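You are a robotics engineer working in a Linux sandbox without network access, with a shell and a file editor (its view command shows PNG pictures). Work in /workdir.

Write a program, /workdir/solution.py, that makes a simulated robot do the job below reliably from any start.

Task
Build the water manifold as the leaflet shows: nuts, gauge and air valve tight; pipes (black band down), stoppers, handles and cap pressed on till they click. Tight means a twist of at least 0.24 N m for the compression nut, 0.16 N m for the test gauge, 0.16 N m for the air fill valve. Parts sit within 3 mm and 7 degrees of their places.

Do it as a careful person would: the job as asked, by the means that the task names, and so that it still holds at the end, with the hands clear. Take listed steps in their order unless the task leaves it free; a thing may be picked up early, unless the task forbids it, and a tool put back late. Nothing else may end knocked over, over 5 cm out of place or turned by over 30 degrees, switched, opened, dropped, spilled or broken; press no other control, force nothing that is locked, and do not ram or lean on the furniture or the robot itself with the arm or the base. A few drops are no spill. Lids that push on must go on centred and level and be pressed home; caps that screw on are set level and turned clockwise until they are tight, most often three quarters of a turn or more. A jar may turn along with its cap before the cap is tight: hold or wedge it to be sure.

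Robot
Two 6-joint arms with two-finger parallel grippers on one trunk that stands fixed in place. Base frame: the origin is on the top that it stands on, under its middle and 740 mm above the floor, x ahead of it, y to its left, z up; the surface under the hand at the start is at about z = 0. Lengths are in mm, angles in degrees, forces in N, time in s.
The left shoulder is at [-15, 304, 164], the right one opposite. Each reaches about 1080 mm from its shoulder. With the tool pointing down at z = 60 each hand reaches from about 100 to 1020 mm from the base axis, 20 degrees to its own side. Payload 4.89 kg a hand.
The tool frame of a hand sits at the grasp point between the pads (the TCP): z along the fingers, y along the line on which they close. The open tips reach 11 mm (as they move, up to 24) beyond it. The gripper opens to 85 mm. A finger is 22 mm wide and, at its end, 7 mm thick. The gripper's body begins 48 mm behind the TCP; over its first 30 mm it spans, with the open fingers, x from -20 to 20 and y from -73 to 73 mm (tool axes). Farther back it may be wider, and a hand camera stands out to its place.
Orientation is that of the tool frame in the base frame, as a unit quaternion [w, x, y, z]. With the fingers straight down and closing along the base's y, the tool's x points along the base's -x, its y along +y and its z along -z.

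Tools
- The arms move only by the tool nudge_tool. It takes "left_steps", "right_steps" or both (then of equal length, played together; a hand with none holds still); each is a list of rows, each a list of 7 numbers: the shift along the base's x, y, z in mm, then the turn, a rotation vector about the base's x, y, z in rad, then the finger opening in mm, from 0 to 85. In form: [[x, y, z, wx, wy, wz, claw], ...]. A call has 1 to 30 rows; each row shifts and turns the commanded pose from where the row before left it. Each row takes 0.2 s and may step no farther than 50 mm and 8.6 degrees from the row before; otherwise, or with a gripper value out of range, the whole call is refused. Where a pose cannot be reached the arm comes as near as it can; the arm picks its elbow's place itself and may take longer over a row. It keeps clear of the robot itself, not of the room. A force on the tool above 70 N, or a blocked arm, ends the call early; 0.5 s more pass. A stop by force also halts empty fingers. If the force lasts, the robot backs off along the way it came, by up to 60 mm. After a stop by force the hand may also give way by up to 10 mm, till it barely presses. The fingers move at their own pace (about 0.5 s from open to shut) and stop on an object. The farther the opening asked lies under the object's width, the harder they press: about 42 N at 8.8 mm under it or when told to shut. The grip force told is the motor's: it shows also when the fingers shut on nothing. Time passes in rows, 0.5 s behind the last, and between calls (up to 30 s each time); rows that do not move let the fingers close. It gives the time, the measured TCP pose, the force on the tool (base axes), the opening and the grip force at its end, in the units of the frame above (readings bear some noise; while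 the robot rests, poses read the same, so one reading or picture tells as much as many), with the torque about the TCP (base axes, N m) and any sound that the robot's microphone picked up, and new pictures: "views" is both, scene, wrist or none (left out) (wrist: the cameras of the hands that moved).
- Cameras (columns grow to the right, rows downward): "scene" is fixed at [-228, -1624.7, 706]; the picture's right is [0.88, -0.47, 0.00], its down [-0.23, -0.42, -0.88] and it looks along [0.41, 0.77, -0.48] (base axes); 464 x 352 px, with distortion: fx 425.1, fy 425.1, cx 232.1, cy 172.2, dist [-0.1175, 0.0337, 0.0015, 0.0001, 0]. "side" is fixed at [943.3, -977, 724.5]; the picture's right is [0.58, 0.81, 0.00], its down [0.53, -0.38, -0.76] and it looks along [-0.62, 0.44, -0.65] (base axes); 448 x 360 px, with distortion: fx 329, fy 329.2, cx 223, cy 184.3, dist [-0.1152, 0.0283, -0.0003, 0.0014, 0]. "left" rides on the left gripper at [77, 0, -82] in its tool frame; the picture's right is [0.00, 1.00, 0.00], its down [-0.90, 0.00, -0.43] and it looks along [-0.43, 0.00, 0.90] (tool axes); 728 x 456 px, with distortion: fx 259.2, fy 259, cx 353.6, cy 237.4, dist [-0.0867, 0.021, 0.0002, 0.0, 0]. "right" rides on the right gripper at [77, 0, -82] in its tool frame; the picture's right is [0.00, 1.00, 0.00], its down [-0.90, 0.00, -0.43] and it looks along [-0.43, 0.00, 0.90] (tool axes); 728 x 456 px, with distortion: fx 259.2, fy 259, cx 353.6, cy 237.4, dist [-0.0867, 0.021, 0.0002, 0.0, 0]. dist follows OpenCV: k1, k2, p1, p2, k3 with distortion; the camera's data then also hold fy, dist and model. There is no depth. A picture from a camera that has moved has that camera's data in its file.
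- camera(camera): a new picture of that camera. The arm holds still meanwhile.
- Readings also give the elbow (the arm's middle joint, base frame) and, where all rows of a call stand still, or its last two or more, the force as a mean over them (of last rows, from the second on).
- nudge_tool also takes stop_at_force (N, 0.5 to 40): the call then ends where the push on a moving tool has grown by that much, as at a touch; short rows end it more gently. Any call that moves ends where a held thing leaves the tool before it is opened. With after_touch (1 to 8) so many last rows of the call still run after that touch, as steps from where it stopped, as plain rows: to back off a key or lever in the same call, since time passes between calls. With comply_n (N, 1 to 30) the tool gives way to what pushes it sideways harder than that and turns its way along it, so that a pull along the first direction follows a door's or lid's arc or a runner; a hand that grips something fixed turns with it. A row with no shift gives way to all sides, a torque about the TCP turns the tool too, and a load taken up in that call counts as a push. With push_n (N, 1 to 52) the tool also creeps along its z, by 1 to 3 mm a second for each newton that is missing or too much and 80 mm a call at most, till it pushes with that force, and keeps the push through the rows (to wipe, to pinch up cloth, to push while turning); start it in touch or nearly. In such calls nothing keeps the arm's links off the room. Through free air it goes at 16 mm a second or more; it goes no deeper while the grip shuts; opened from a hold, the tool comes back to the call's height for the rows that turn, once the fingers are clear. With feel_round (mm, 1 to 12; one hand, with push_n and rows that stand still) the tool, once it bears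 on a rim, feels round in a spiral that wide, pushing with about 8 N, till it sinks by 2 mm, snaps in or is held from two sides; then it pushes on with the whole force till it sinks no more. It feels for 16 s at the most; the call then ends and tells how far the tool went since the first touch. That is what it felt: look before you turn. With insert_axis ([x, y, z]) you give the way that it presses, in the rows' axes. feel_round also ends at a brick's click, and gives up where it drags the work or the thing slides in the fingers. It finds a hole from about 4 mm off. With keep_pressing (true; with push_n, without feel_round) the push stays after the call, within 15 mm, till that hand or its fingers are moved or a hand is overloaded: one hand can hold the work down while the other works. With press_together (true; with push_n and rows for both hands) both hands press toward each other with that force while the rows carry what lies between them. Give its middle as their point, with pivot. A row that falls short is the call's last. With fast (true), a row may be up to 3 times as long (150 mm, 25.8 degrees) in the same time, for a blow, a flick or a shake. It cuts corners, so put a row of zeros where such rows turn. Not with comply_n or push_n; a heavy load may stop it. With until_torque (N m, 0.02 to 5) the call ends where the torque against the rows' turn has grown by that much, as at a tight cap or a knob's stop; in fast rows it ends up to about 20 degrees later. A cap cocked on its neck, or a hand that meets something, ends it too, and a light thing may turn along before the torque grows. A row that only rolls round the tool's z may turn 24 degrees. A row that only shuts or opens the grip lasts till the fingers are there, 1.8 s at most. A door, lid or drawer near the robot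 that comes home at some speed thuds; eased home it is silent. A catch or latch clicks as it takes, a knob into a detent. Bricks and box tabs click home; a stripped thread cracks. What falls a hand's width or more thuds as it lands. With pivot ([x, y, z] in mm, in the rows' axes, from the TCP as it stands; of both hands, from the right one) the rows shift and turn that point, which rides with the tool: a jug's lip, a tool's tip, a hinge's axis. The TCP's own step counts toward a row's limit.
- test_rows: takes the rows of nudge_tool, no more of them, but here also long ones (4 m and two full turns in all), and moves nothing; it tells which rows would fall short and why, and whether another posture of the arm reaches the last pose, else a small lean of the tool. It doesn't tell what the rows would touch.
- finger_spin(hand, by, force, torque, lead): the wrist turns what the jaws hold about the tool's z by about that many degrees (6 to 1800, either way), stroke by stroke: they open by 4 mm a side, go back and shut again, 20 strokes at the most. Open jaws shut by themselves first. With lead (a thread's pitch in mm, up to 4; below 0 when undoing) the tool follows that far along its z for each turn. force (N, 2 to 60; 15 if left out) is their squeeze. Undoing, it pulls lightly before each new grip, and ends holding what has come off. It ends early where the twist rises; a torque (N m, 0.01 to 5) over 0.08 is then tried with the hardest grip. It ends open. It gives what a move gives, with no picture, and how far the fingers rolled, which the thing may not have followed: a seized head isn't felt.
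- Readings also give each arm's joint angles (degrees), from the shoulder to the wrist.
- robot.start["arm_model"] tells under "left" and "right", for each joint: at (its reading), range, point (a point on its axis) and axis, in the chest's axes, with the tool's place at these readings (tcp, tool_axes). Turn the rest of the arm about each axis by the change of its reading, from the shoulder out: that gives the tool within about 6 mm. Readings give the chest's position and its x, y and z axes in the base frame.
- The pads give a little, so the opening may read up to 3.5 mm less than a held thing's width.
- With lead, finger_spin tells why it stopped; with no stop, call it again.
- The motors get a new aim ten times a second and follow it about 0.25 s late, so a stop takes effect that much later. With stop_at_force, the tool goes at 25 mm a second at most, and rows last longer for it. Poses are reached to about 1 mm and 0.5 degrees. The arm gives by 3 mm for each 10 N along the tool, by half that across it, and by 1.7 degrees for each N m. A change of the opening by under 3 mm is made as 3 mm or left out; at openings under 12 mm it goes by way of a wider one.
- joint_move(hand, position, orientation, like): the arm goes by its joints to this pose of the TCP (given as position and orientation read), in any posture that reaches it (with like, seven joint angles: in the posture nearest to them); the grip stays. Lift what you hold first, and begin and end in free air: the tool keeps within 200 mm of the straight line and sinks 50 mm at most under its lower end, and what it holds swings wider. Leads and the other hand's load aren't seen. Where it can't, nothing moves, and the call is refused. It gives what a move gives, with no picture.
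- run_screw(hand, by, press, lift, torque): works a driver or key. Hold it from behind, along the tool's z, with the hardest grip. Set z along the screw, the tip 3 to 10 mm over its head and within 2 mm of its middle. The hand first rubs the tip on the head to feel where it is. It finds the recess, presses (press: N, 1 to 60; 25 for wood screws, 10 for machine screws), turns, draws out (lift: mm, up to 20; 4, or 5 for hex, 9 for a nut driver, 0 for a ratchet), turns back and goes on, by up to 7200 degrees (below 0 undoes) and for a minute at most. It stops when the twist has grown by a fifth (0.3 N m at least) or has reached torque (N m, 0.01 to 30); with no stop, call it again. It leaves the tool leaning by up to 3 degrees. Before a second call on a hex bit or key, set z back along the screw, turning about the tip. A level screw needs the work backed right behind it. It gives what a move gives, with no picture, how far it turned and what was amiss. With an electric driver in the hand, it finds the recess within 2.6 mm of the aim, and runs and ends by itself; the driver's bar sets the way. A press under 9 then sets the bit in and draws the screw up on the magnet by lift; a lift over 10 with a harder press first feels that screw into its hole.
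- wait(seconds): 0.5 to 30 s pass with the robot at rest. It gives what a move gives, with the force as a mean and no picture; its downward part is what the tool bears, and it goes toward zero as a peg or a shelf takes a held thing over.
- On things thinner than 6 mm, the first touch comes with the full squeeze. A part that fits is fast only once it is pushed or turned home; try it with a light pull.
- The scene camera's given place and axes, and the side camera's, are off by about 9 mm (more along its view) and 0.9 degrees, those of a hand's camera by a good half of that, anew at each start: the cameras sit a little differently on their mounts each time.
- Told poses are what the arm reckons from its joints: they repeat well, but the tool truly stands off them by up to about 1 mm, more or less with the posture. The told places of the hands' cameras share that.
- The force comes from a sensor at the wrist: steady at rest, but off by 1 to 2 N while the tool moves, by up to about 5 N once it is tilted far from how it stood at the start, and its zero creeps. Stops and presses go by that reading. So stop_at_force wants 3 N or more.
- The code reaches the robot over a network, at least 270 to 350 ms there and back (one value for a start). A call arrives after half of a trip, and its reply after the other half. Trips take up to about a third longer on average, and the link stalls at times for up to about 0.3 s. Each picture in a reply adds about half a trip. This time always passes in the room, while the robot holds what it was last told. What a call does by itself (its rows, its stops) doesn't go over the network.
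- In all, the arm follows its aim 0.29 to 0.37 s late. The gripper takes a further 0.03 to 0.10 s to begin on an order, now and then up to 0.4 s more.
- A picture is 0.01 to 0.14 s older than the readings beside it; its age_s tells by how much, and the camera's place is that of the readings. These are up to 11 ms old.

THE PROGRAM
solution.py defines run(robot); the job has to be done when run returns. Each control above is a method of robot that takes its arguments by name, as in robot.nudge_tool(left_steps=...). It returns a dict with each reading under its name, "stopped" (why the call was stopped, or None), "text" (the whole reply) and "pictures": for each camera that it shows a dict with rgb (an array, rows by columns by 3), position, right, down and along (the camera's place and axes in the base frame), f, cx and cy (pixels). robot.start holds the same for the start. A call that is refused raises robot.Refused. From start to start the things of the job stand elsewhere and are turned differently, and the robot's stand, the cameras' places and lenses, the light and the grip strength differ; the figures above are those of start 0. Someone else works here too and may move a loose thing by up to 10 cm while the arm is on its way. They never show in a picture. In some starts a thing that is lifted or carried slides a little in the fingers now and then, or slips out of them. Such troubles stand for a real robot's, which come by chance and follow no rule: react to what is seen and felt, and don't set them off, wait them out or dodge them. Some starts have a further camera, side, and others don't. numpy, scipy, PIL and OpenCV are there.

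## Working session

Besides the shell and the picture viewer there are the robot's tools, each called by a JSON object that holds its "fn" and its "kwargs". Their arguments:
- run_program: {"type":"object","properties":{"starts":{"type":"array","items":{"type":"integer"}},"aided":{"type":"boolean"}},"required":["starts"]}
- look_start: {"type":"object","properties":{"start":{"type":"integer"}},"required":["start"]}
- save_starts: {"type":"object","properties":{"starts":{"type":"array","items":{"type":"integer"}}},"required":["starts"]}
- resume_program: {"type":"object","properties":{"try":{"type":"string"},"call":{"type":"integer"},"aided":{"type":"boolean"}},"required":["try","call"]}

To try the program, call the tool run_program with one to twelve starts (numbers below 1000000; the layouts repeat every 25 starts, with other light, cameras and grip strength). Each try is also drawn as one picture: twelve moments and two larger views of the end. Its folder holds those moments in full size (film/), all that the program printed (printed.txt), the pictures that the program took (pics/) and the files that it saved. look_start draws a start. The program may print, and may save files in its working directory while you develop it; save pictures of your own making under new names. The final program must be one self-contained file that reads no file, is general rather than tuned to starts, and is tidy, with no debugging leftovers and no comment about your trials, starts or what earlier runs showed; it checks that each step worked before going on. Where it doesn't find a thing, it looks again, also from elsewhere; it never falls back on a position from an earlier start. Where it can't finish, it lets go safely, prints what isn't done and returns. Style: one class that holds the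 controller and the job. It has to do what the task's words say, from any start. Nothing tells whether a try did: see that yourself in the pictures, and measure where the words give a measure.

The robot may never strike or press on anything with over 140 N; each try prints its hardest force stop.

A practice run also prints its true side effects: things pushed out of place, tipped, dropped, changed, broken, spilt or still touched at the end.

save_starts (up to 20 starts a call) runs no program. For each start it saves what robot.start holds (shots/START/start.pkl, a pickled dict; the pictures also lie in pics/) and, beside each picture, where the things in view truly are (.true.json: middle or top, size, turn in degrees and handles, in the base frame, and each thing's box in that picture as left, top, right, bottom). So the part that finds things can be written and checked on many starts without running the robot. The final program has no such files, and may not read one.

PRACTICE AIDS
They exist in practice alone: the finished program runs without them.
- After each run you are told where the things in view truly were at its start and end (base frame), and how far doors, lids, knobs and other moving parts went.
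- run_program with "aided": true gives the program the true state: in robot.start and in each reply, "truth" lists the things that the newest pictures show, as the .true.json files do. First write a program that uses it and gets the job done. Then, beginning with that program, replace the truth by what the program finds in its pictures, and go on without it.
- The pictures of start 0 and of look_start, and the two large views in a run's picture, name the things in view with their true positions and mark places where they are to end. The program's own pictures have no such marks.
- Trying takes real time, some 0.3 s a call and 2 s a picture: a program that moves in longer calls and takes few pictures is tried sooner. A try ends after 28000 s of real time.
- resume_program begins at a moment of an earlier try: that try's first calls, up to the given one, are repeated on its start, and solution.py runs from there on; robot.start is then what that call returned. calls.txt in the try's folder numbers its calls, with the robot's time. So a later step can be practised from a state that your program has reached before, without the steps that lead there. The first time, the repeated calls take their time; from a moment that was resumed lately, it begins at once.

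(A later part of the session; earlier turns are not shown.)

{"fn": "run_program", "kwargs": {"starts": [200,202,203,204,205,207,209,218]}}

```text
start 200: the program ran to its end; ended at 96 s after 41 calls; force stops 0; side effects: none; picture: runs/010_start200/film.png
truly, at the start (base frame, mm): water manifold middle [277.0, -590.0, 42.0], turned -90.0 degrees; compression ring middle [403.0, -824.0, 5.0], turned 83.0 degrees; compression ring middle [106.0, -966.0, 5.0], turned -158.0 degrees; compression ring middle [424.0, -692.0, 5.0], turned 156.0 degrees; red pex pipe middle [417.0, -286.0, 53.0], turned -96.0 degrees; compression nut middle [135.0, -851.0, 11.0], turned 139.0 degrees; pipe stopper middle [360.0, -560.0, 11.0], turned 96.0 degrees; red valve handle middle [416.0, -922.0, 7.0], turned -43.0 degrees; white pex pipe middle [412.0, -336.0, 53.0], turned -96.0 degrees; compression nut middle [423.0, -766.0, 11.0], turned 120.0 degrees; pipe stopper middle [187.0, -303.0, 11.0], turned -66.0 degrees; white valve handle middle [338.0, -987.0, 7.0], turned -15.0 degrees; blue pex pipe middle [422.0, -236.0, 53.0], turned -96.0 degrees; compression nut middle [117.0, -614.0, 11.0], turned 14.0 degrees; pipe stopper middle [460.0, -587.0, 11.0], turned -143.0 degrees; blue valve handle middle [159.0, -675.0, 7.0], turned 124.0 degrees
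truly, at the end (base frame, mm): water manifold middle [277.0, -590.0, 42.0], turned -90.0 degrees; compression ring middle [403.0, -824.0, 5.0], turned 83.0 degrees; compression ring middle [106.0, -966.0, 5.0], turned -158.0 degrees; compression ring middle [424.0, -692.0, 5.0], turned 156.0 degrees; red pex pipe middle [417.0, -286.0, 53.0], turned -96.0 degrees; compression nut middle [135.0, -851.0, 11.0], turned 139.0 degrees; pipe stopper middle [360.0, -560.0, 11.0], turned 96.0 degrees; red valve handle middle [416.0, -922.0, 7.0], turned -43.0 degrees; white pex pipe middle [412.0, -336.0, 53.0], turned -96.0 degrees; compression nut middle [423.0, -766.0, 11.0], turned 120.0 degrees; pipe stopper middle [187.0, -303.0, 11.0], turned -66.0 degrees; white valve handle middle [338.0, -987.0, 7.0], turned -15.0 degrees; blue pex pipe middle [422.0, -236.0, 53.0], turned -96.0 degrees; compression nut middle [117.0, -614.0, 11.0], turned 14.0 degrees; pipe stopper middle [460.0, -587.0, 11.0], turned -143.0 degrees; blue valve handle middle [159.0, -675.0, 7.0], turned 124.0 degrees
False cpu 2.2
< survey = None cpu 10.3
manifold [276.7 -590.8 0.0 yaw -89.7] rack [412.7 -284.7 0.0 yaw 83.3] easel [515.0 -590.0 0.0 yaw -1.5]
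     brass cap standing [ 168.3 -529.7] dir -0 r349 s1.45
     white gauge lying [ 337.5 -897. ] dir 73 r415 s0.83
     white gauge standing [ 337.9 -871.5] dir -1 r359 s1.46
     blue handle lying [ 159.6 -675.9] dir 34 r281 s1.22
     white handle lying [ 337.2 -988.2] dir -104 r373 s1.28
     red handle lying [ 415.5 -922.7] dir -133 r355 s1.19
     brass nut standing [ 134.2 -850.8] dir -3 r339 s1.52
     brass nut lying [ 420.4 -428.4] dir 152 r346 s0.90
     brass nut standing [ 423.1 -765.7] dir 0 r357 s1.59
     brass nut standing [ 116.8 -615.3] dir 2 r302 s1.52
     white pipe standing [ 406.8 -334.4] dir 0 rinf s0.70
     red pipe standing [ 412.7 -284.7] dir 0 rinf s0.69
     blue pipe standing [ 418.6 -235.1] dir 0 rinf s0.78
     copper ring standing [ 106.  -965.4] dir 1 r374 s1.43
     copper ring standing [ 403.3 -823.2] dir 1 r390 s1.50
     copper ring standing [ 423.5 -691.6] dir -0 r333 s1.33
     black stopper lying [ 186.2 -303.2] dir 114 r339 s1.36
     black stopper lying [ 359.3 -560.2] dir -84 r302 s1.37
     black stopper lying [ 459.1 -586.6] dir 37 r325 s1.30
manifold [276.7 -590.8 0.0 yaw -89.7] rack [412.7 -284.7 0.0 yaw 83.3] easel [515.0 -590.0 0.0 yaw -1.5]
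     brass cap standing [ 168.3 -529.7] dir -0 r349 s1.45
     white gauge lying [ 337.5 -897. ] dir 73 r415 s0.83
     white gauge standing [ 337.9 -871.5] dir -1 r359 s1.46
     blue handle lying [ 159.6 -675.9] dir 34 r281 s1.22
     white handle lying [ 337.2 -988.2] dir -104 r373 s1.28
     red handle lying [ 415.5 -922.7] dir -133 r355 s1.19
     brass nut standing [ 134.2 -850.8] dir -3 r339 s1.52
     brass nut lying [ 420.4 -428.4] dir 152 r346 s0.90
     brass nut standing [ 423.1 -765.7] dir 0 r357 s1.59
     brass nut standing [ 116.8 -615.3] dir 2 r302 s1.52
     white pipe standing [ 406.8 -334.4] dir 0 rinf s0.70
     red pipe standing [ 412.7 -284.7] dir 0 rinf s0.69
     blue pipe standing [ 418.6 -235.1] dir 0 rinf s0.78
     copper ring standing [ 106.  -965.4] dir 1 r374 s1.43
     copper ring standing [ 403.3 -823.2] dir 1 r390 s1.50
     copper ring standing [ 423.5 -691.6] dir -0 r333 s1.33
     black stopper lying [ 186.2 -303.2] dir 114 r339 s1.36
     black stopper lying [ 359.3 -560.2] dir -84 r302 s1.37
     black stopper lying [ 459.1 -586.6] dir 37 r325 s1.30
calls 41 clock 95.5 mounted 0 loose 19

start 202: the program ran to its end; ended at 80 s after 31 calls; force stops 0; side effects: none; picture: runs/010_start202/film.png
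truly, at the start (base frame, mm): water manifold middle [260.0, -127.0, 42.0], turned -103.0 degrees; compression ring middle [398.0, -364.0, 5.0], turned 93.0 degrees; compression ring middle [224.0, -346.0, 5.0], turned -9.0 degrees; compression ring middle [391.0, -409.0, 5.0], turned 72.0 degrees; red pex pipe middle [332.0, 193.0, 53.0], turned -92.0 degrees; compression nut middle [54.0, -271.0, 11.0], turned 54.0 degrees; pipe stopper middle [313.0, 334.0, 11.0], turned 30.0 degrees; red valve handle middle [227.0, -481.0, 7.0], turned -84.0 degrees; white pex pipe middle [330.0, 143.0, 53.0], turned -92.0 degrees; compression nut middle [452.0, -140.0, 11.0], turned 122.0 degrees; pipe stopper middle [421.0, 262.0, 11.0], turned 10.0 degrees; white valve handle middle [460.0, 60.0, 7.0], turned -99.0 degrees; blue pex pipe middle [334.0, 243.0, 53.0], turned -92.0 degrees; compression nut middle [420.0, -500.0, 11.0], turned -122.0 degrees; pipe stopper middle [177.0, 259.0, 11.0], turned -167.0 degrees; blue valve handle middle [319.0, -491.0, 7.0], turned 10.0 degrees
truly, at the end (base frame, mm): water manifold middle [260.0, -127.0, 42.0], turned -103.0 degrees; compression ring middle [398.0, -364.0, 5.0], turned 93.0 degrees; compression ring middle [224.0, -346.0, 5.0], turned -9.0 degrees; compression ring middle [391.0, -409.0, 5.0], turned 72.0 degrees; red pex pipe middle [332.0, 193.0, 53.0], turned -92.0 degrees; compression nut middle [54.0, -271.0, 11.0], turned 54.0 degrees; pipe stopper middle [313.0, 334.0, 11.0], turned 30.0 degrees; red valve handle middle [227.0, -481.0, 7.0], turned -84.0 degrees; white pex pipe middle [330.0, 143.0, 53.0], turned -92.0 degrees; compression nut middle [452.0, -140.0, 11.0], turned 122.0 degrees; pipe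 stopper middle [421.0, 262.0, 11.0], turned 10.0 degrees; white valve handle middle [460.0, 60.0, 7.0], turned -99.0 degrees; blue pex pipe middle [334.0, 243.0, 53.0], turned -92.0 degrees; compression nut middle [420.0, -500.0, 11.0], turned -122.0 degrees; pipe stopper middle [177.0, 259.0, 11.0], turned -167.0 degrees; blue valve handle middle [319.0, -491.0, 7.0], turned 10.0 degrees
e
> search(fn, 1)
   #30 t79 r 10r g85  -> [159.8 -127.8 255.2] yaw 0 tilt -0 gap 85.3 F [0.9, -0.2, -0.7] Tz 0.01
   #31 picture
< search = True cpu 0.6
< survey = None cpu 11.7
manifold [259.7 -127.5 0.0 yaw -103.2] rack [331.8 193.9 0.0 yaw 87.9] easel [525.0 -130.0 0.0 yaw -3.0]
     brass cap standing [138.9  58.7] dir 1 r380 s1.49
     white gauge lying [ 411.2 -303. ] dir -71 r344 s0.91
     red handle lying [ 226.2 -480.7] dir -174 r365 s1.12
     blue handle lying [ 318.3 -491.7] dir -79 r356 s1.15
     white handle standing [459.7  55.5] dir 80 r362 s1.11
     brass nut standing [ 451.6 -140.6] dir 1 r317 s1.47
     brass nut standing [  53.7 -271.2] dir -1 r389 s1.57
     brass nut standing [ 419.  -499.6] dir -0 r370 s1.53
     white pipe standing [329.9 143.9] dir 0 rinf s0.80
     red pipe standing [331.8 193.9] dir 0 rinf s0.83
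     blue pipe standing [333.6 243.8] dir 0 rinf s0.84
     copper ring standing [ 224.2 -345.8] dir -2 r386 s1.45
     copper ring standing [ 390.8 -409. ] dir -0 r423 s1.52
     copper ring standing [ 397.2 -363.5] dir 1 r375 s1.56
     black stopper lying [177.2 259. ] dir 14 r390 s1.40
     black stopper lying [313.1 333.8] dir -151 r395 s1.29
     black stopper lying [420.7 261.5] dir -170 r384 s1.36
     brass valve lying [395.7 205.8] dir 104 r434 s1.50
manifold [259.7 -127.5 0.0 yaw -103.2] rack [331.8 193.9 0.0 yaw 87.9] easel [525.0 -130.0 0.0 yaw -3.0]
     brass cap standing [138.9  58.7] dir 1 r380 s1.49
     white gauge lying [ 411.2 -303. ] dir -71 r344 s0.91
     red handle lying [ 226.2 -480.7] dir -174 r365 s1.12
     blue handle lying [ 318.3 -491.7] dir -79 r356 s1.15
     white handle standing [459.7  55.5] dir 80 r362 s1.11
     brass nut standing [ 451.6 -140.6] dir 1 r317 s1.47
     brass nut standing [  53.7 -271.2] dir -1 r389 s1.57
     brass nut standing [ 419.  -499.6] dir -0 r370 s1.53
     white pipe standing [329.9 143.9] dir 0 rinf s0.80
     red pipe standing [331.8 193.9] dir 0 rinf s0.83
     blue pipe standing [333.6 243.8] dir 0 rinf s0.84
     copper ring standing [ 224.2 -345.8] dir -2 r386 s1.45
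     copper ring standing [ 390.8 -409. ] dir -0 r423 s1.52
     copper ring standing [ 397.2 -363.5] dir 1 r375 s1.56
     black stopper lying [177.2 259. ] dir 14 r390 s1.40
     black stopper lying [313.1 333.8] dir -151 r395 s1.29
     black stopper lying [420.7 261.5] dir -170 r384 s1.36
     brass valve lying [395.7 205.8] dir 104 r434 s1.50
calls 31 clock 79.4 mounted 0 loose 18

start 203: the program ran to its end; ended at 55 s after 22 calls; force stops 0; side effects: none; picture: runs/010_start203/film.png
truly, at the start (base frame, mm): water manifold middle [220.0, -154.0, 42.0], turned -92.0 degrees; compression ring middle [173.0, -565.0, 5.0], turned -137.0 degrees; compression ring middle [262.0, -372.0, 5.0], turned -78.0 degrees; compression ring middle [409.0, -427.0, 5.0], turned 1.0 degrees; red pex pipe middle [323.0, 112.0, 53.0], turned -110.0 degrees; compression nut middle [37.0, -108.0, 11.0], turned -34.0 degrees; pipe stopper middle [168.0, 261.0, 11.0], turned 73.0 degrees; red valve handle middle [231.0, -523.0, 7.0], turned -168.0 degrees; white pex pipe middle [306.0, 65.0, 53.0], turned -110.0 degrees; compression nut middle [399.0, -184.0, 11.0], turned -97.0 degrees; pipe stopper middle [408.0, 50.0, 11.0], turned -65.0 degrees; white valve handle middle [335.0, -269.0, 7.0], turned 32.0 degrees; blue pex pipe middle [340.0, 159.0, 53.0], turned -110.0 degrees; compression nut middle [402.0, -316.0, 11.0], turned -88.0 degrees; pipe stopper middle [94.0, -170.0, 11.0], turned -7.0 degrees; blue valve handle middle [258.0, -426.0, 7.0], turned -80.0 degrees
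truly, at the end (base frame, mm): water manifold middle [220.0, -154.0, 42.0], turned -92.0 degrees; compression ring middle [173.0, -565.0, 5.0], turned -137.0 degrees; compression ring middle [262.0, -372.0, 5.0], turned -78.0 degrees; compression ring middle [409.0, -427.0, 5.0], turned 1.0 degrees; red pex pipe middle [323.0, 112.0, 53.0], turned -110.0 degrees; compression nut middle [37.0, -108.0, 11.0], turned -34.0 degrees; pipe stopper middle [168.0, 261.0, 11.0], turned 73.0 degrees; red valve handle middle [231.0, -523.0, 7.0], turned -168.0 degrees; white pex pipe middle [306.0, 65.0, 53.0], turned -110.0 degrees; compression nut middle [399.0, -184.0, 11.0], turned -97.0 degrees; pipe stopper middle [408.0, 50.0, 11.0], turned -65.0 degrees; white valve handle middle [335.0, -269.0, 7.0], turned 32.0 degrees; blue pex pipe middle [340.0, 159.0, 53.0], turned -110.0 degrees; compression nut middle [402.0, -316.0, 11.0], turned -88.0 degrees; pipe stopper middle [94.0, -170.0, 11.0], turned -7.0 degrees; blue valve handle middle [258.0, -426.0, 7.0], turned -80.0 degrees
r -0 r321 s1.41
     white gauge standing [382.3 -70.7] dir -2 r408 s1.20
     red handle lying [ 230.9 -522.2] dir 102 r374 s1.13
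     blue handle lying [ 258.4 -424.6] dir -171 r399 s1.21
     white handle lying [ 335.4 -268.3] dir -56 r323 s1.04
     white handle lying [370. 129.] dir -48 r520 s0.97
     brass nut standing [ 399.5 -183.8] dir -0 r320 s1.40
     brass nut standing [  37.6 -108.7] dir 2 r324 s1.46
     brass nut standing [ 402.3 -316. ] dir 0 r494 s1.50
     red pipe standing [323.4 111.7] dir 0 rinf s0.56
     blue pipe standing [340.4 158.8] dir 0 rinf s0.74
     white pipe standing [306.1  64.3] dir 0 rinf s0.50
     red pipe standing [324.1 110.9] dir 0 rinf s0.77
     blue pipe standing [342.2 157.6] dir 0 rinf s0.85
     copper ring standing [ 262.2 -371.5] dir 1 r367 s1.32
     copper ring standing [ 409.7 -426.7] dir 2 r425 s1.37
     copper ring standing [ 173.3 -564.4] dir 1 r492 s1.42
     black stopper lying [  95.7 -170.1] dir 173 r342 s1.28
     black stopper lying [169.1 261. ] dir -108 r409 s1.22
     black stopper lying [409.4  49.7] dir 113 r379 s1.14
     brass valve lying [117.5 -75. ] dir 58 r340 s1.30
manifold [220.4 -154.0 0.0 yaw -92.4] rack [324.1 110.9 0.0 yaw 68.8] easel [465.0 -125.0 0.0 yaw 4.5]
     brass cap standing [374.5 -11.3] dir -0 r321 s1.41
     white gauge standing [382.3 -70.7] dir -2 r408 s1.20
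     red handle lying [ 230.9 -522.2] dir 102 r374 s1.13
     blue handle lying [ 258.4 -424.6] dir -171 r399 s1.21
     white handle lying [ 335.4 -268.3] dir -56 r323 s1.04
     white handle lying [370. 129.] dir -48 r520 s0.97
     brass nut standing [ 399.5 -183.8] dir -0 r320 s1.40
     brass nut standing [  37.6 -108.7] dir 2 r324 s1.46
     brass nut standing [ 402.3 -316. ] dir 0 r494 s1.50
     red pipe standing [323.4 111.7] dir 0 rinf s0.56
     blue pipe standing [340.4 158.8] dir 0 rinf s0.74
     white pipe standing [306.1  64.3] dir 0 rinf s0.50
     red pipe standing [324.1 110.9] dir 0 rinf s0.77
     blue pipe standing [342.2 157.6] dir 0 rinf s0.85
     copper ring standing [ 262.2 -371.5] dir 1 r367 s1.32
     copper ring standing [ 409.7 -426.7] dir 2 r425 s1.37
     copper ring standing [ 173.3 -564.4] dir 1 r492 s1.42
     black stopper lying [  95.7 -170.1] dir 173 r342 s1.28
     black stopper lying [169.1 261. ] dir -108 r409 s1.22
     black stopper lying [409.4  49.7] dir 113 r379 s1.14
     brass valve lying [117.5 -75. ] dir 58 r340 s1.30
calls 22 clock 54.5 mounted 0 loose 21

start 204: the program ran to its end; ended at 97 s after 41 calls; force stops 0; side effects: none; picture: runs/010_start204/film.png
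truly, at the start (base frame, mm): water manifold middle [304.0, -491.0, 42.0], turned -98.0 degrees; compression ring middle [428.0, -854.0, 5.0], turned 46.0 degrees; compression ring middle [192.0, -627.0, 5.0], turned 107.0 degrees; compression ring middle [169.0, -892.0, 5.0], turned 30.0 degrees; red pex pipe middle [273.0, -206.0, 53.0], turned -92.0 degrees; compression nut middle [149.0, -527.0, 11.0], turned -128.0 degrees; pipe stopper middle [467.0, -181.0, 11.0], turned 159.0 degrees; red valve handle middle [441.0, -774.0, 7.0], turned 108.0 degrees; white pex pipe middle [271.0, -256.0, 53.0], turned -92.0 degrees; compression nut middle [66.0, -739.0, 11.0], turned 135.0 degrees; pipe stopper middle [179.0, -366.0, 11.0], turned -64.0 degrees; white valve handle middle [246.0, -894.0, 7.0], turned 172.0 degrees; blue pex pipe middle [275.0, -156.0, 53.0], turned -92.0 degrees; compression nut middle [489.0, -706.0, 11.0], turned 101.0 degrees; pipe stopper middle [370.0, -102.0, 11.0], turned -39.0 degrees; blue valve handle middle [112.0, -616.0, 7.0], turned -129.0 degrees
truly, at the end (base frame, mm): water manifold middle [304.0, -491.0, 42.0], turned -98.0 degrees; compression ring middle [428.0, -854.0, 5.0], turned 46.0 degrees; compression ring middle [192.0, -627.0, 5.0], turned 107.0 degrees; compression ring middle [169.0, -892.0, 5.0], turned 30.0 degrees; red pex pipe middle [273.0, -206.0, 53.0], turned -92.0 degrees; compression nut middle [149.0, -527.0, 11.0], turned -128.0 degrees; pipe stopper middle [467.0, -181.0, 11.0], turned 159.0 degrees; red valve handle middle [441.0, -774.0, 7.0], turned 108.0 degrees; white pex pipe middle [271.0, -256.0, 53.0], turned -92.0 degrees; compression nut middle [66.0, -739.0, 11.0], turned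 135.0 degrees; pipe stopper middle [179.0, -366.0, 11.0], turned -64.0 degrees; white valve handle middle [246.0, -894.0, 7.0], turned 172.0 degrees; blue pex pipe middle [275.0, -156.0, 53.0], turned -92.0 degrees; compression nut middle [489.0, -706.0, 11.0], turned 101.0 degrees; pipe stopper middle [370.0, -102.0, 11.0], turned -39.0 degrees; blue valve handle middle [112.0, -616.0, 7.0], turned -129.0 degrees
40 t97 r 7r g85  -> [158.4 -930.1 254.5] yaw 0 tilt -0 gap 85.0 F [0.6, 0.2, -0.1] Tz 0.0
   #41 picture
< search = False cpu 5.8
< survey = None cpu 13.8
manifold [303.0 -489.6 0.0 yaw -98.3] rack [267.5 -577.1 0.0 yaw -98.2] easel [535.0 -455.0 0.0 yaw 3.0]
     brass cap standing [ 193.7 -423.9] dir -0 r344 s1.42
     white gauge standing [ 303.1 -832.8] dir -0 r344 s1.57
     red handle lying [ 439.4 -772.1] dir 18 r416 s1.23
     blue handle lying [ 111.3 -614.1] dir 140 r314 s1.28
     white handle lying [ 245.9 -892.7] dir 79 r370 s1.17
     brass nut standing [ 487.9 -705.3] dir 2 r383 s1.41
     brass nut standing [ 148.1 -525.7] dir -1 r289 s1.52
     brass nut standing [  66.2 -737.2] dir -2 r324 s1.53
     red pipe standing [ 270.6 -254.5] dir 0 rinf s0.91
     red pipe standing [ 272.5 -204.5] dir 0 rinf s0.89
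     blue pipe standing [ 274.3 -154.6] dir 0 rinf s0.91
     copper ring standing [ 191.7 -624.8] dir -2 r278 s1.51
     copper ring standing [ 427.  -852.4] dir -1 r364 s1.54
     copper ring standing [ 168.9 -890.1] dir 1 r393 s1.47
     black stopper lying [ 178.6 -364.8] dir 115 r364 s1.36
     black stopper lying [ 369.3 -101. ] dir 141 r376 s1.37
     black stopper lying [ 465.7 -180.5] dir -21 r345 s1.36
     brass valve lying [ 427.6 -241.9] dir 66 r387 s1.55
manifold [303.0 -489.6 0.0 yaw -98.3] rack [267.5 -577.1 0.0 yaw -98.2] easel [535.0 -455.0 0.0 yaw 3.0]
     brass cap standing [ 193.7 -423.9] dir -0 r344 s1.42
     white gauge standing [ 303.1 -832.8] dir -0 r344 s1.57
     red handle lying [ 439.4 -772.1] dir 18 r416 s1.23
     blue handle lying [ 111.3 -614.1] dir 140 r314 s1.28
     white handle lying [ 245.9 -892.7] dir 79 r370 s1.17
     brass nut standing [ 487.9 -705.3] dir 2 r383 s1.41
     brass nut standing [ 148.1 -525.7] dir -1 r289 s1.52
     brass nut standing [  66.2 -737.2] dir -2 r324 s1.53
     red pipe standing [ 270.6 -254.5] dir 0 rinf s0.91
     red pipe standing [ 272.5 -204.5] dir 0 rinf s0.89
     blue pipe standing [ 274.3 -154.6] dir 0 rinf s0.91
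     copper ring standing [ 191.7 -624.8] dir -2 r278 s1.51
     copper ring standing [ 427.  -852.4] dir -1 r364 s1.54
     copper ring standing [ 168.9 -890.1] dir 1 r393 s1.47
     black stopper lying [ 178.6 -364.8] dir 115 r364 s1.36
     black stopper lying [ 369.3 -101. ] dir 141 r376 s1.37
     black stopper lying [ 465.7 -180.5] dir -21 r345 s1.36
     brass valve lying [ 427.6 -241.9] dir 66 r387 s1.55
calls 41 clock 96.6 mounted 0 loose 18

start 205: the program ran to its end; ended at 91 s after 43 calls; force stops 0; side effects: none; picture: runs/010_start205/film.png
truly, at the start (base frame, mm): water manifold middle [181.0, -186.0, 42.0], turned -171.0 degrees; compression ring middle [375.0, -666.0, 5.0], turned -130.0 degrees; compression ring middle [425.0, -547.0, 5.0], turned 95.0 degrees; compression ring middle [261.0, -456.0, 5.0], turned 35.0 degrees; red pex pipe middle [355.0, 8.0, 53.0], turned -80.0 degrees; compression nut middle [436.0, -310.0, 11.0], turned -40.0 degrees; pipe stopper middle [185.0, -11.0, 11.0], turned 38.0 degrees; red valve handle middle [235.0, -522.0, 7.0], turned -118.0 degrees; white pex pipe middle [364.0, -41.0, 53.0], turned -80.0 degrees; compression nut middle [178.0, -536.0, 11.0], turned 125.0 degrees; pipe stopper middle [452.0, -234.0, 11.0], turned 84.0 degrees; white valve handle middle [134.0, -331.0, 7.0], turned 14.0 degrees; blue pex pipe middle [347.0, 57.0, 53.0], turned -80.0 degrees; compression nut middle [332.0, -419.0, 11.0], turned 59.0 degrees; pipe stopper middle [414.0, 87.0, 11.0], turned 134.0 degrees; blue valve handle middle [372.0, -551.0, 7.0], turned -100.0 degrees
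truly, at the end (base frame, mm): water manifold middle [181.0, -186.0, 42.0], turned -171.0 degrees; compression ring middle [375.0, -666.0, 5.0], turned -130.0 degrees; compression ring middle [425.0, -547.0, 5.0], turned 95.0 degrees; compression ring middle [261.0, -456.0, 5.0], turned 35.0 degrees; red pex pipe middle [355.0, 8.0, 53.0], turned -80.0 degrees; compression nut middle [436.0, -310.0, 11.0], turned -40.0 degrees; pipe stopper middle [185.0, -11.0, 11.0], turned 38.0 degrees; red valve handle middle [235.0, -522.0, 7.0], turned -118.0 degrees; white pex pipe middle [364.0, -41.0, 53.0], turned -80.0 degrees; compression nut middle [178.0, -536.0, 11.0], turned 125.0 degrees; pipe stopper middle [452.0, -234.0, 11.0], turned 84.0 degrees; white valve handle middle [134.0, -331.0, 7.0], turned 14.0 degrees; blue pex pipe middle [347.0, 57.0, 53.0], turned -80.0 degrees; compression nut middle [332.0, -419.0, 11.0], turned 59.0 degrees; pipe stopper middle [414.0, 87.0, 11.0], turned 134.0 degrees; blue valve handle middle [372.0, -551.0, 7.0], turned -100.0 degrees
pu 0.3
< search = False cpu 3.8
< survey = None cpu 11.9
manifold [179.9 -187.0 0.0 yaw -170.9] rack [355.4 8.4 0.0 yaw 100.3] easel [545.0 -250.0 0.0 yaw 3.0]
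     brass cap standing [ 230.4 -339.2] dir -1 r328 s1.49
     white gauge standing [ 318.  -339.3] dir 4 r329 s1.12
     white handle lying [ 135.8 -331.1] dir -76 r338 s1.15
     red handle lying [ 235.1 -520.9] dir 153 r337 s1.18
     blue handle lying [ 371.4 -550.3] dir 170 r360 s1.15
     brass nut standing [ 178.9 -535.7] dir 1 r338 s1.54
     brass nut standing [ 333.6 -417.5] dir 0 r383 s1.57
     red pipe standing [355.4   8.4] dir 0 rinf s0.80
     blue pipe standing [346.5  57.6] dir 0 rinf s0.89
     white pipe lying [ 539.5 -417.8] dir -86 r435 s1.37
     red pipe standing [374.3  10.5] dir -5 r405 s1.07
     copper ring standing [ 262.8 -454.7] dir -0 r399 s1.43
     copper ring standing [ 423.9 -545.2] dir -0 r374 s1.32
     copper ring standing [ 376.1 -664.9] dir 1 r386 s1.48
     black stopper lying [183.8 -10.4] dir -143 r337 s1.32
     black stopper lying [ 451.9 -231.4] dir -97 r366 s1.34
     black stopper lying [413.4  88.5] dir -46 r365 s1.34
     brass valve lying [ 445.7 -304.8] dir -23 r378 s1.16
     brass valve lying [ 465.6 -129.3] dir -167 r370 s1.32
manifold [179.9 -187.0 0.0 yaw -170.9] rack [355.4 8.4 0.0 yaw 100.3] easel [545.0 -250.0 0.0 yaw 3.0]
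     brass cap standing [ 230.4 -339.2] dir -1 r328 s1.49
     white gauge standing [ 318.  -339.3] dir 4 r329 s1.12
     white handle lying [ 135.8 -331.1] dir -76 r338 s1.15
     red handle lying [ 235.1 -520.9] dir 153 r337 s1.18
     blue handle lying [ 371.4 -550.3] dir 170 r360 s1.15
     brass nut standing [ 178.9 -535.7] dir 1 r338 s1.54
     brass nut standing [ 333.6 -417.5] dir 0 r383 s1.57
     red pipe standing [355.4   8.4] dir 0 rinf s0.80
     blue pipe standing [346.5  57.6] dir 0 rinf s0.89
     white pipe lying [ 539.5 -417.8] dir -86 r435 s1.37
     red pipe standing [374.3  10.5] dir -5 r405 s1.07
     copper ring standing [ 262.8 -454.7] dir -0 r399 s1.43
     copper ring standing [ 423.9 -545.2] dir -0 r374 s1.32
     copper ring standing [ 376.1 -664.9] dir 1 r386 s1.48
     black stopper lying [183.8 -10.4] dir -143 r337 s1.32
     black stopper lying [ 451.9 -231.4] dir -97 r366 s1.34
     black stopper lying [413.4  88.5] dir -46 r365 s1.34
     brass valve lying [ 445.7 -304.8] dir -23 r378 s1.16
     brass valve lying [ 465.6 -129.3] dir -167 r370 s1.32
calls 43 clock 90.4 mounted 0 loose 19

start 207: the program ran to its end; ended at 55 s after 22 calls; force stops 0; side effects: none; picture: runs/010_start207/film.png
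truly, at the start (base frame, mm): water manifold middle [192.0, -198.0, 42.0], turned -177.0 degrees; compression ring middle [267.0, -481.0, 5.0], turned 88.0 degrees; compression ring middle [184.0, -372.0, 5.0], turned 106.0 degrees; compression ring middle [218.0, -543.0, 5.0], turned -173.0 degrees; red pex pipe middle [399.0, 119.0, 53.0], turned -74.0 degrees; compression nut middle [241.0, -600.0, 11.0], turned -164.0 degrees; pipe stopper middle [208.0, 40.0, 11.0], turned -162.0 degrees; red valve handle middle [387.0, -477.0, 7.0], turned -150.0 degrees; white pex pipe middle [413.0, 71.0, 53.0], turned -74.0 degrees; compression nut middle [337.0, -396.0, 11.0], turned -47.0 degrees; pipe stopper middle [273.0, 54.0, 11.0], turned -155.0 degrees; white valve handle middle [246.0, -432.0, 7.0], turned -172.0 degrees; blue pex pipe middle [385.0, 167.0, 53.0], turned -74.0 degrees; compression nut middle [443.0, -303.0, 11.0], turned -46.0 degrees; pipe stopper middle [156.0, 146.0, 11.0], turned -11.0 degrees; blue valve handle middle [454.0, -166.0, 7.0], turned 34.0 degrees
truly, at the end (base frame, mm): water manifold middle [192.0, -198.0, 42.0], turned -177.0 degrees; compression ring middle [267.0, -481.0, 5.0], turned 88.0 degrees; compression ring middle [184.0, -372.0, 5.0], turned 106.0 degrees; compression ring middle [218.0, -543.0, 5.0], turned -173.0 degrees; red pex pipe middle [399.0, 119.0, 53.0], turned -74.0 degrees; compression nut middle [241.0, -600.0, 11.0], turned -164.0 degrees; pipe stopper middle [208.0, 40.0, 11.0], turned -162.0 degrees; red valve handle middle [387.0, -477.0, 7.0], turned -150.0 degrees; white pex pipe middle [413.0, 71.0, 53.0], turned -74.0 degrees; compression nut middle [337.0, -396.0, 11.0], turned -47.0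 degrees; pipe stopper middle [273.0, 54.0, 11.0], turned -155.0 degrees; white valve handle middle [246.0, -432.0, 7.0], turned -172.0 degrees; blue pex pipe middle [385.0, 167.0, 53.0], turned -74.0 degrees; compression nut middle [443.0, -303.0, 11.0], turned -46.0 degrees; pipe stopper middle [156.0, 146.0, 11.0], turned -11.0 degrees; blue valve handle middle [454.0, -166.0, 7.0], turned 34.0 degrees
dir 97 r373 s1.16
     red handle lying [ 387.7 -475.4] dir 121 r427 s1.11
     blue handle lying [ 453.5 -165. ] dir -58 r362 s1.26
     white handle standing [448.9 109.4] dir 44 r408 s1.04
     brass nut standing [ 337.6 -395. ] dir 0 r360 s1.53
     brass nut standing [ 442.7 -301.9] dir 1 r365 s1.56
     brass nut standing [ 241.1 -600.1] dir -0 r365 s1.51
     red pipe standing [399.2 119.9] dir 0 rinf s0.89
     blue pipe standing [385.2 167.9] dir 0 rinf s1.00
     white pipe standing [411.4  71.4] dir 0 rinf s0.70
     red pipe standing [397.5 119.5] dir 0 rinf s0.80
     blue pipe standing [383.6 167.5] dir 0 rinf s0.79
     red pipe standing [407.7 133.3] dir -1 r375 s1.04
     copper ring standing [ 184.7 -371.5] dir -1 r346 s1.46
     copper ring standing [ 219.4 -542. ] dir 0 r452 s1.35
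     copper ring standing [ 268.4 -479.9] dir 0 r407 s1.37
     black stopper lying [153.8 146.6] dir 169 r460 s1.33
     black stopper lying [206.1  40.6] dir 18 r378 s1.34
     black stopper lying [271.7  54.5] dir 25 r386 s1.30
     brass valve lying [ 419.3 -102.5] dir 173 r350 s1.41
manifold [190.7 -198.3 0.0 yaw -176.5] rack [397.5 119.5 0.0 yaw 106.2] easel [525.0 -125.0 0.0 yaw 1.5]
     brass cap standing [181.4 -62.9] dir -0 r329 s1.50
     white gauge standing [313.2 -62.8] dir -3 r372 s1.36
     white handle lying [ 246.2 -430.7] dir 97 r373 s1.16
     red handle lying [ 387.7 -475.4] dir 121 r427 s1.11
     blue handle lying [ 453.5 -165. ] dir -58 r362 s1.26
     white handle standing [448.9 109.4] dir 44 r408 s1.04
     brass nut standing [ 337.6 -395. ] dir 0 r360 s1.53
     brass nut standing [ 442.7 -301.9] dir 1 r365 s1.56
     brass nut standing [ 241.1 -600.1] dir -0 r365 s1.51
     red pipe standing [399.2 119.9] dir 0 rinf s0.89
     blue pipe standing [385.2 167.9] dir 0 rinf s1.00
     white pipe standing [411.4  71.4] dir 0 rinf s0.70
     red pipe standing [397.5 119.5] dir 0 rinf s0.80
     blue pipe standing [383.6 167.5] dir 0 rinf s0.79
     red pipe standing [407.7 133.3] dir -1 r375 s1.04
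     copper ring standing [ 184.7 -371.5] dir -1 r346 s1.46
     copper ring standing [ 219.4 -542. ] dir 0 r452 s1.35
     copper ring standing [ 268.4 -479.9] dir 0 r407 s1.37
     black stopper lying [153.8 146.6] dir 169 r460 s1.33
     black stopper lying [206.1  40.6] dir 18 r378 s1.34
     black stopper lying [271.7  54.5] dir 25 r386 s1.30
     brass valve lying [ 419.3 -102.5] dir 173 r350 s1.41
calls 22 clock 54.3 mounted 0 loose 22

start 209: the program ran to its end; ended at 84 s after 33 calls; force stops 0; side effects: none; picture: runs/010_start209/film.png
truly, at the start (base frame, mm): water manifold middle [205.0, -94.0, 42.0], turned 110.0 degrees; compression ring middle [425.0, -366.0, 5.0], turned 142.0 degrees; compression ring middle [383.0, -479.0, 5.0], turned 65.0 degrees; compression ring middle [416.0, -313.0, 5.0], turned -66.0 degrees; red pex pipe middle [374.0, 215.0, 53.0], turned -90.0 degrees; compression nut middle [253.0, -309.0, 11.0], turned 80.0 degrees; pipe stopper middle [207.0, 299.0, 11.0], turned 32.0 degrees; red valve handle middle [274.0, -370.0, 7.0], turned -81.0 degrees; white pex pipe middle [374.0, 165.0, 53.0], turned -90.0 degrees; compression nut middle [199.0, -320.0, 11.0], turned -22.0 degrees; pipe stopper middle [426.0, 94.0, 11.0], turned -99.0 degrees; white valve handle middle [355.0, -7.0, 7.0], turned 114.0 degrees; blue pex pipe middle [374.0, 265.0, 53.0], turned -90.0 degrees; compression nut middle [376.0, -210.0, 11.0], turned 171.0 degrees; pipe stopper middle [383.0, -59.0, 11.0], turned -168.0 degrees; blue valve handle middle [68.0, -256.0, 7.0], turned 92.0 degrees
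truly, at the end (base frame, mm): water manifold middle [205.0, -94.0, 42.0], turned 110.0 degrees; compression ring middle [425.0, -366.0, 5.0], turned 142.0 degrees; compression ring middle [383.0, -479.0, 5.0], turned 65.0 degrees; compression ring middle [416.0, -313.0, 5.0], turned -66.0 degrees; red pex pipe middle [374.0, 215.0, 53.0], turned -90.0 degrees; compression nut middle [253.0, -309.0, 11.0], turned 80.0 degrees; pipe stopper middle [207.0, 299.0, 11.0], turned 32.0 degrees; red valve handle middle [274.0, -370.0, 7.0], turned -81.0 degrees; white pex pipe middle [374.0, 165.0, 53.0], turned -90.0 degrees; compression nut middle [199.0, -320.0, 11.0], turned -22.0 degrees; pipe stopper middle [426.0, 94.0, 11.0], turned -99.0 degrees; white valve handle middle [355.0, -7.0, 7.0], turned 114.0 degrees; blue pex pipe middle [374.0, 265.0, 53.0], turned -90.0 degrees; compression nut middle [376.0, -210.0, 11.0], turned 171.0 degrees; pipe stopper middle [383.0, -59.0, 11.0], turned -168.0 degrees; blue valve handle middle [68.0, -256.0, 7.0], turned 92.0 degrees
yaw -0 tilt -0 gap 85.0 F [0.4, -0.3, 0.0] Tz 0.02
   #5 picture
   #6 t13 r 3r g85  -> [330.2 -289.6 400.1] yaw -0 tilt 22 gap 85.0 F [1.6, -1.6, -1.4] Tz -0.09
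   #7 picture
< overview = 2 items cpu 1.3
> calibrate()
   #8 t18 r 7r g85  -> [307.0 -88.9 200.9] yaw 0 tilt 20 gap 85.0 F [1.5, -1.2, -1.6] Tz -0.05
   #9 picture
   #10 t22 r 12r g85  -> [193.6 -4.4 175.9] yaw 90 tilt -0 gap 85.0 F [0.0, 0.1, -0.1] Tz 0.0
   #11 picture
   #12 t27 r 12r g85  -> [163.6 -89.0 195.6] yaw -180 tilt 0 gap 85.0 F [0.1, 0.4, -0.3] Tz -0.01
   #13 picture
   #14 t35 r 30r g85  -> [216.1 -185.2 171.3] yaw -59 tilt 8 gap 85.0 F [-0.4, 0.7, -0.2] Tz 0.0
   #15 t37 r 4r g85  -> [220.5 -195.5 165.5] yaw -90 tilt 10 gap 85.0 F [0.3, 0.6, 0.5] Tz 0.03
   #16 picture
   #17 t42 r 14r g85  -> [300.8 -54.4 200.3] yaw 20 tilt 20 gap 85.0 F [1.1, -1.9, -1.5] Tz -0.13
   #18 picture
   #19 t47 r 12r g85  -> [177.6 -8.0 176.1] yaw -250 tilt 0 gap 85.0 F [0.4, 0.3, 0.1] Tz 0.0
   #20 picture
   #21 t52 r 12r g85  -> [166.1 -103.9 195.6] yaw -160 tilt 0 gap 85.0 F [-0.7, 0.1, -0.3] Tz 0.01
   #22 picture
   #23 t60 r 30r g85  -> [237.0 -180.8 169.1] yaw -38 tilt 8 gap 85.0 F [0.1, 0.1, -0.2] Tz 0.0
   #24 t62 r 4r g85  -> [244.3 -191.4 165.5] yaw -70 tilt 10 gap 85.0 F [0.2, 0.5, 0.0] Tz 0.03
   #25 picture
   #26 t67 r 14r g85  -> [283.6 -24.0 200.3] yaw 40 tilt 20 gap 85.0 F [0.7, -1.6, -1.1] Tz -0.11
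   #27 picture
   #28 t71 r 12r g85  -> [164.4 -15.8 175.5] yaw -230 tilt 0 gap 85.0 F [-0.3, 0.2, -0.1] Tz 0.02
   #29 picture
   #30 t75 r 8r g85  -> [164.5 -95.9 194.9] yaw -170 tilt -0 gap 85.0 F [-0.1, 0.2, -0.1] Tz 0.0
   #31 picture
   #32 t84 r 30r g85  -> [264.9 -178.8 165.2] yaw -50 tilt 10 gap 85.0 F [0.0, 0.0, -0.2] Tz 0.03
   #33 picture
Traceback (most recent call last):
  File "solution.py", line 1841, in run
    builder.survey()
    ~~~~~~~~~~~~~~^^
  File "solution.py", line 1800, in wrapper
    result = method(self, *arguments, **options)
  File "solution.py", line 1246, in survey
    views = self.calibrate() + self.correct(views)
            ~~~~~~~~~~~~~~^^
  File "solution.py", line 1800, in wrapper
    result = method(self, *arguments, **options)
  File "solution.py", line 1138, in calibrate
    raise RuntimeError(f"the {arm.name} camera can't be measured against the manifold")
RuntimeError: the right camera can't be measured against the manifold
manifold [206.9 -88.9 0.0 yaw 109.5] rack None easel [535.0 -145.0 0.0 yaw 0.0]
calls 33 clock 83.5 mounted 0 loose 0

start 218: the program ran to its end; ended at 56 s after 24 calls; force stops 0; side effects: none; picture: runs/010_start218/film.png
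truly, at the start (base frame, mm): water manifold middle [162.0, -125.0, 42.0], turned -178.0 degrees; compression ring middle [363.0, -509.0, 5.0], turned 108.0 degrees; compression ring middle [372.0, -110.0, 5.0], turned -26.0 degrees; compression ring middle [216.0, -231.0, 5.0], turned -105.0 degrees; red pex pipe middle [392.0, 87.0, 53.0], turned -87.0 degrees; compression nut middle [106.0, -288.0, 11.0], turned -27.0 degrees; pipe stopper middle [466.0, 139.0, 11.0], turned 104.0 degrees; red valve handle middle [367.0, -566.0, 7.0], turned 8.0 degrees; white pex pipe middle [395.0, 37.0, 53.0], turned -87.0 degrees; compression nut middle [343.0, -288.0, 11.0], turned 106.0 degrees; pipe stopper middle [437.0, -98.0, 11.0], turned 133.0 degrees; white valve handle middle [476.0, -252.0, 7.0], turned 157.0 degrees; blue pex pipe middle [389.0, 136.0, 53.0], turned -87.0 degrees; compression nut middle [174.0, -514.0, 11.0], turned 10.0 degrees; pipe stopper middle [282.0, -211.0, 11.0], turned 90.0 degrees; blue valve handle middle [510.0, -485.0, 7.0], turned -139.0 degrees
truly, at the end (base frame, mm): water manifold middle [162.0, -125.0, 42.0], turned -178.0 degrees; compression ring middle [363.0, -509.0, 5.0], turned 108.0 degrees; compression ring middle [372.0, -110.0, 5.0], turned -26.0 degrees; compression ring middle [216.0, -231.0, 5.0], turned -105.0 degrees; red pex pipe middle [392.0, 87.0, 53.0], turned -87.0 degrees; compression nut middle [106.0, -288.0, 11.0], turned -27.0 degrees; pipe stopper middle [466.0, 139.0, 11.0], turned 104.0 degrees; red valve handle middle [367.0, -566.0, 7.0], turned 8.0 degrees; white pex pipe middle [395.0, 37.0, 53.0], turned -87.0 degrees; compression nut middle [343.0, -288.0, 11.0], turned 106.0 degrees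; pipe stopper middle [437.0, -98.0, 11.0], turned 133.0 degrees; white valve handle middle [476.0, -252.0, 7.0], turned 157.0 degrees; blue pex pipe middle [389.0, 136.0, 53.0], turned -87.0 degrees; compression nut middle [174.0, -514.0, 11.0], turned 10.0 degrees; pipe stopper middle [282.0, -211.0, 11.0], turned 90.0 degrees; blue valve handle middle [510.0, -485.0, 7.0], turned -139.0 degrees
Tz 0.02
   #24 picture
< search = True cpu 1.2
< survey = None cpu 9.4
manifold [161.8 -123.6 0.0 yaw -178.0] rack [391.5 88.1 0.0 yaw 93.4] easel [540.0 -135.0 0.0 yaw -1.5]
     brass cap standing [147.6 -33.4] dir -1 r323 s1.49
     white gauge standing [ 316.9 -361. ] dir 0 r385 s1.36
     white handle lying [ 477.6 -251.2] dir 67 r390 s1.09
     red handle standing [ 367.1 -564.5] dir 2 r383 s1.21
     blue handle lying [ 510.3 -485.2] dir 130 r419 s1.22
     brass nut standing [ 106.6 -286.5] dir 2 r360 s1.55
     brass nut standing [ 175.2 -513.5] dir -2 r391 s1.55
     brass nut standing [ 343.3 -287. ] dir -1 r484 s1.59
     white pipe standing [394.5  38.2] dir 0 rinf s0.69
     red pipe standing [391.5  88.1] dir 0 rinf s0.83
     blue pipe standing [388.6 138. ] dir 0 rinf s0.78
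     red pipe standing [412.   88.8] dir 0 r446 s1.12
     copper ring standing [ 216.5 -229.4] dir 1 r322 s1.38
     copper ring standing [ 363.6 -508.4] dir -0 r376 s1.31
     copper ring standing [ 372.1 -109.3] dir 0 r338 s1.44
     black stopper lying [ 282.3 -210.3] dir -89 r316 s1.27
     black stopper lying [437.8 -97.4] dir -47 r367 s1.39
     black stopper lying [465.7 140.4] dir -76 r396 s1.29
     brass valve lying [209.   11.9] dir -47 r325 s1.31
manifold [161.8 -123.6 0.0 yaw -178.0] rack [391.5 88.1 0.0 yaw 93.4] easel [540.0 -135.0 0.0 yaw -1.5]
     brass cap standing [147.6 -33.4] dir -1 r323 s1.49
     white gauge standing [ 316.9 -361. ] dir 0 r385 s1.36
     white handle lying [ 477.6 -251.2] dir 67 r390 s1.09
     red handle standing [ 367.1 -564.5] dir 2 r383 s1.21
     blue handle lying [ 510.3 -485.2] dir 130 r419 s1.22
     brass nut standing [ 106.6 -286.5] dir 2 r360 s1.55
     brass nut standing [ 175.2 -513.5] dir -2 r391 s1.55
     brass nut standing [ 343.3 -287. ] dir -1 r484 s1.59
     white pipe standing [394.5  38.2] dir 0 rinf s0.69
     red pipe standing [391.5  88.1] dir 0 rinf s0.83
     blue pipe standing [388.6 138. ] dir 0 rinf s0.78
     red pipe standing [412.   88.8] dir 0 r446 s1.12
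     copper ring standing [ 216.5 -229.4] dir 1 r322 s1.38
     copper ring standing [ 363.6 -508.4] dir -0 r376 s1.31
     copper ring standing [ 372.1 -109.3] dir 0 r338 s1.44
     black stopper lying [ 282.3 -210.3] dir -89 r316 s1.27
     black stopper lying [437.8 -97.4] dir -47 r367 s1.39
     black stopper lying [465.7 140.4] dir -76 r396 s1.29
     brass valve lying [209.   11.9] dir -47 r325 s1.31
calls 24 clock 55.6 mounted 0 loose 19
```

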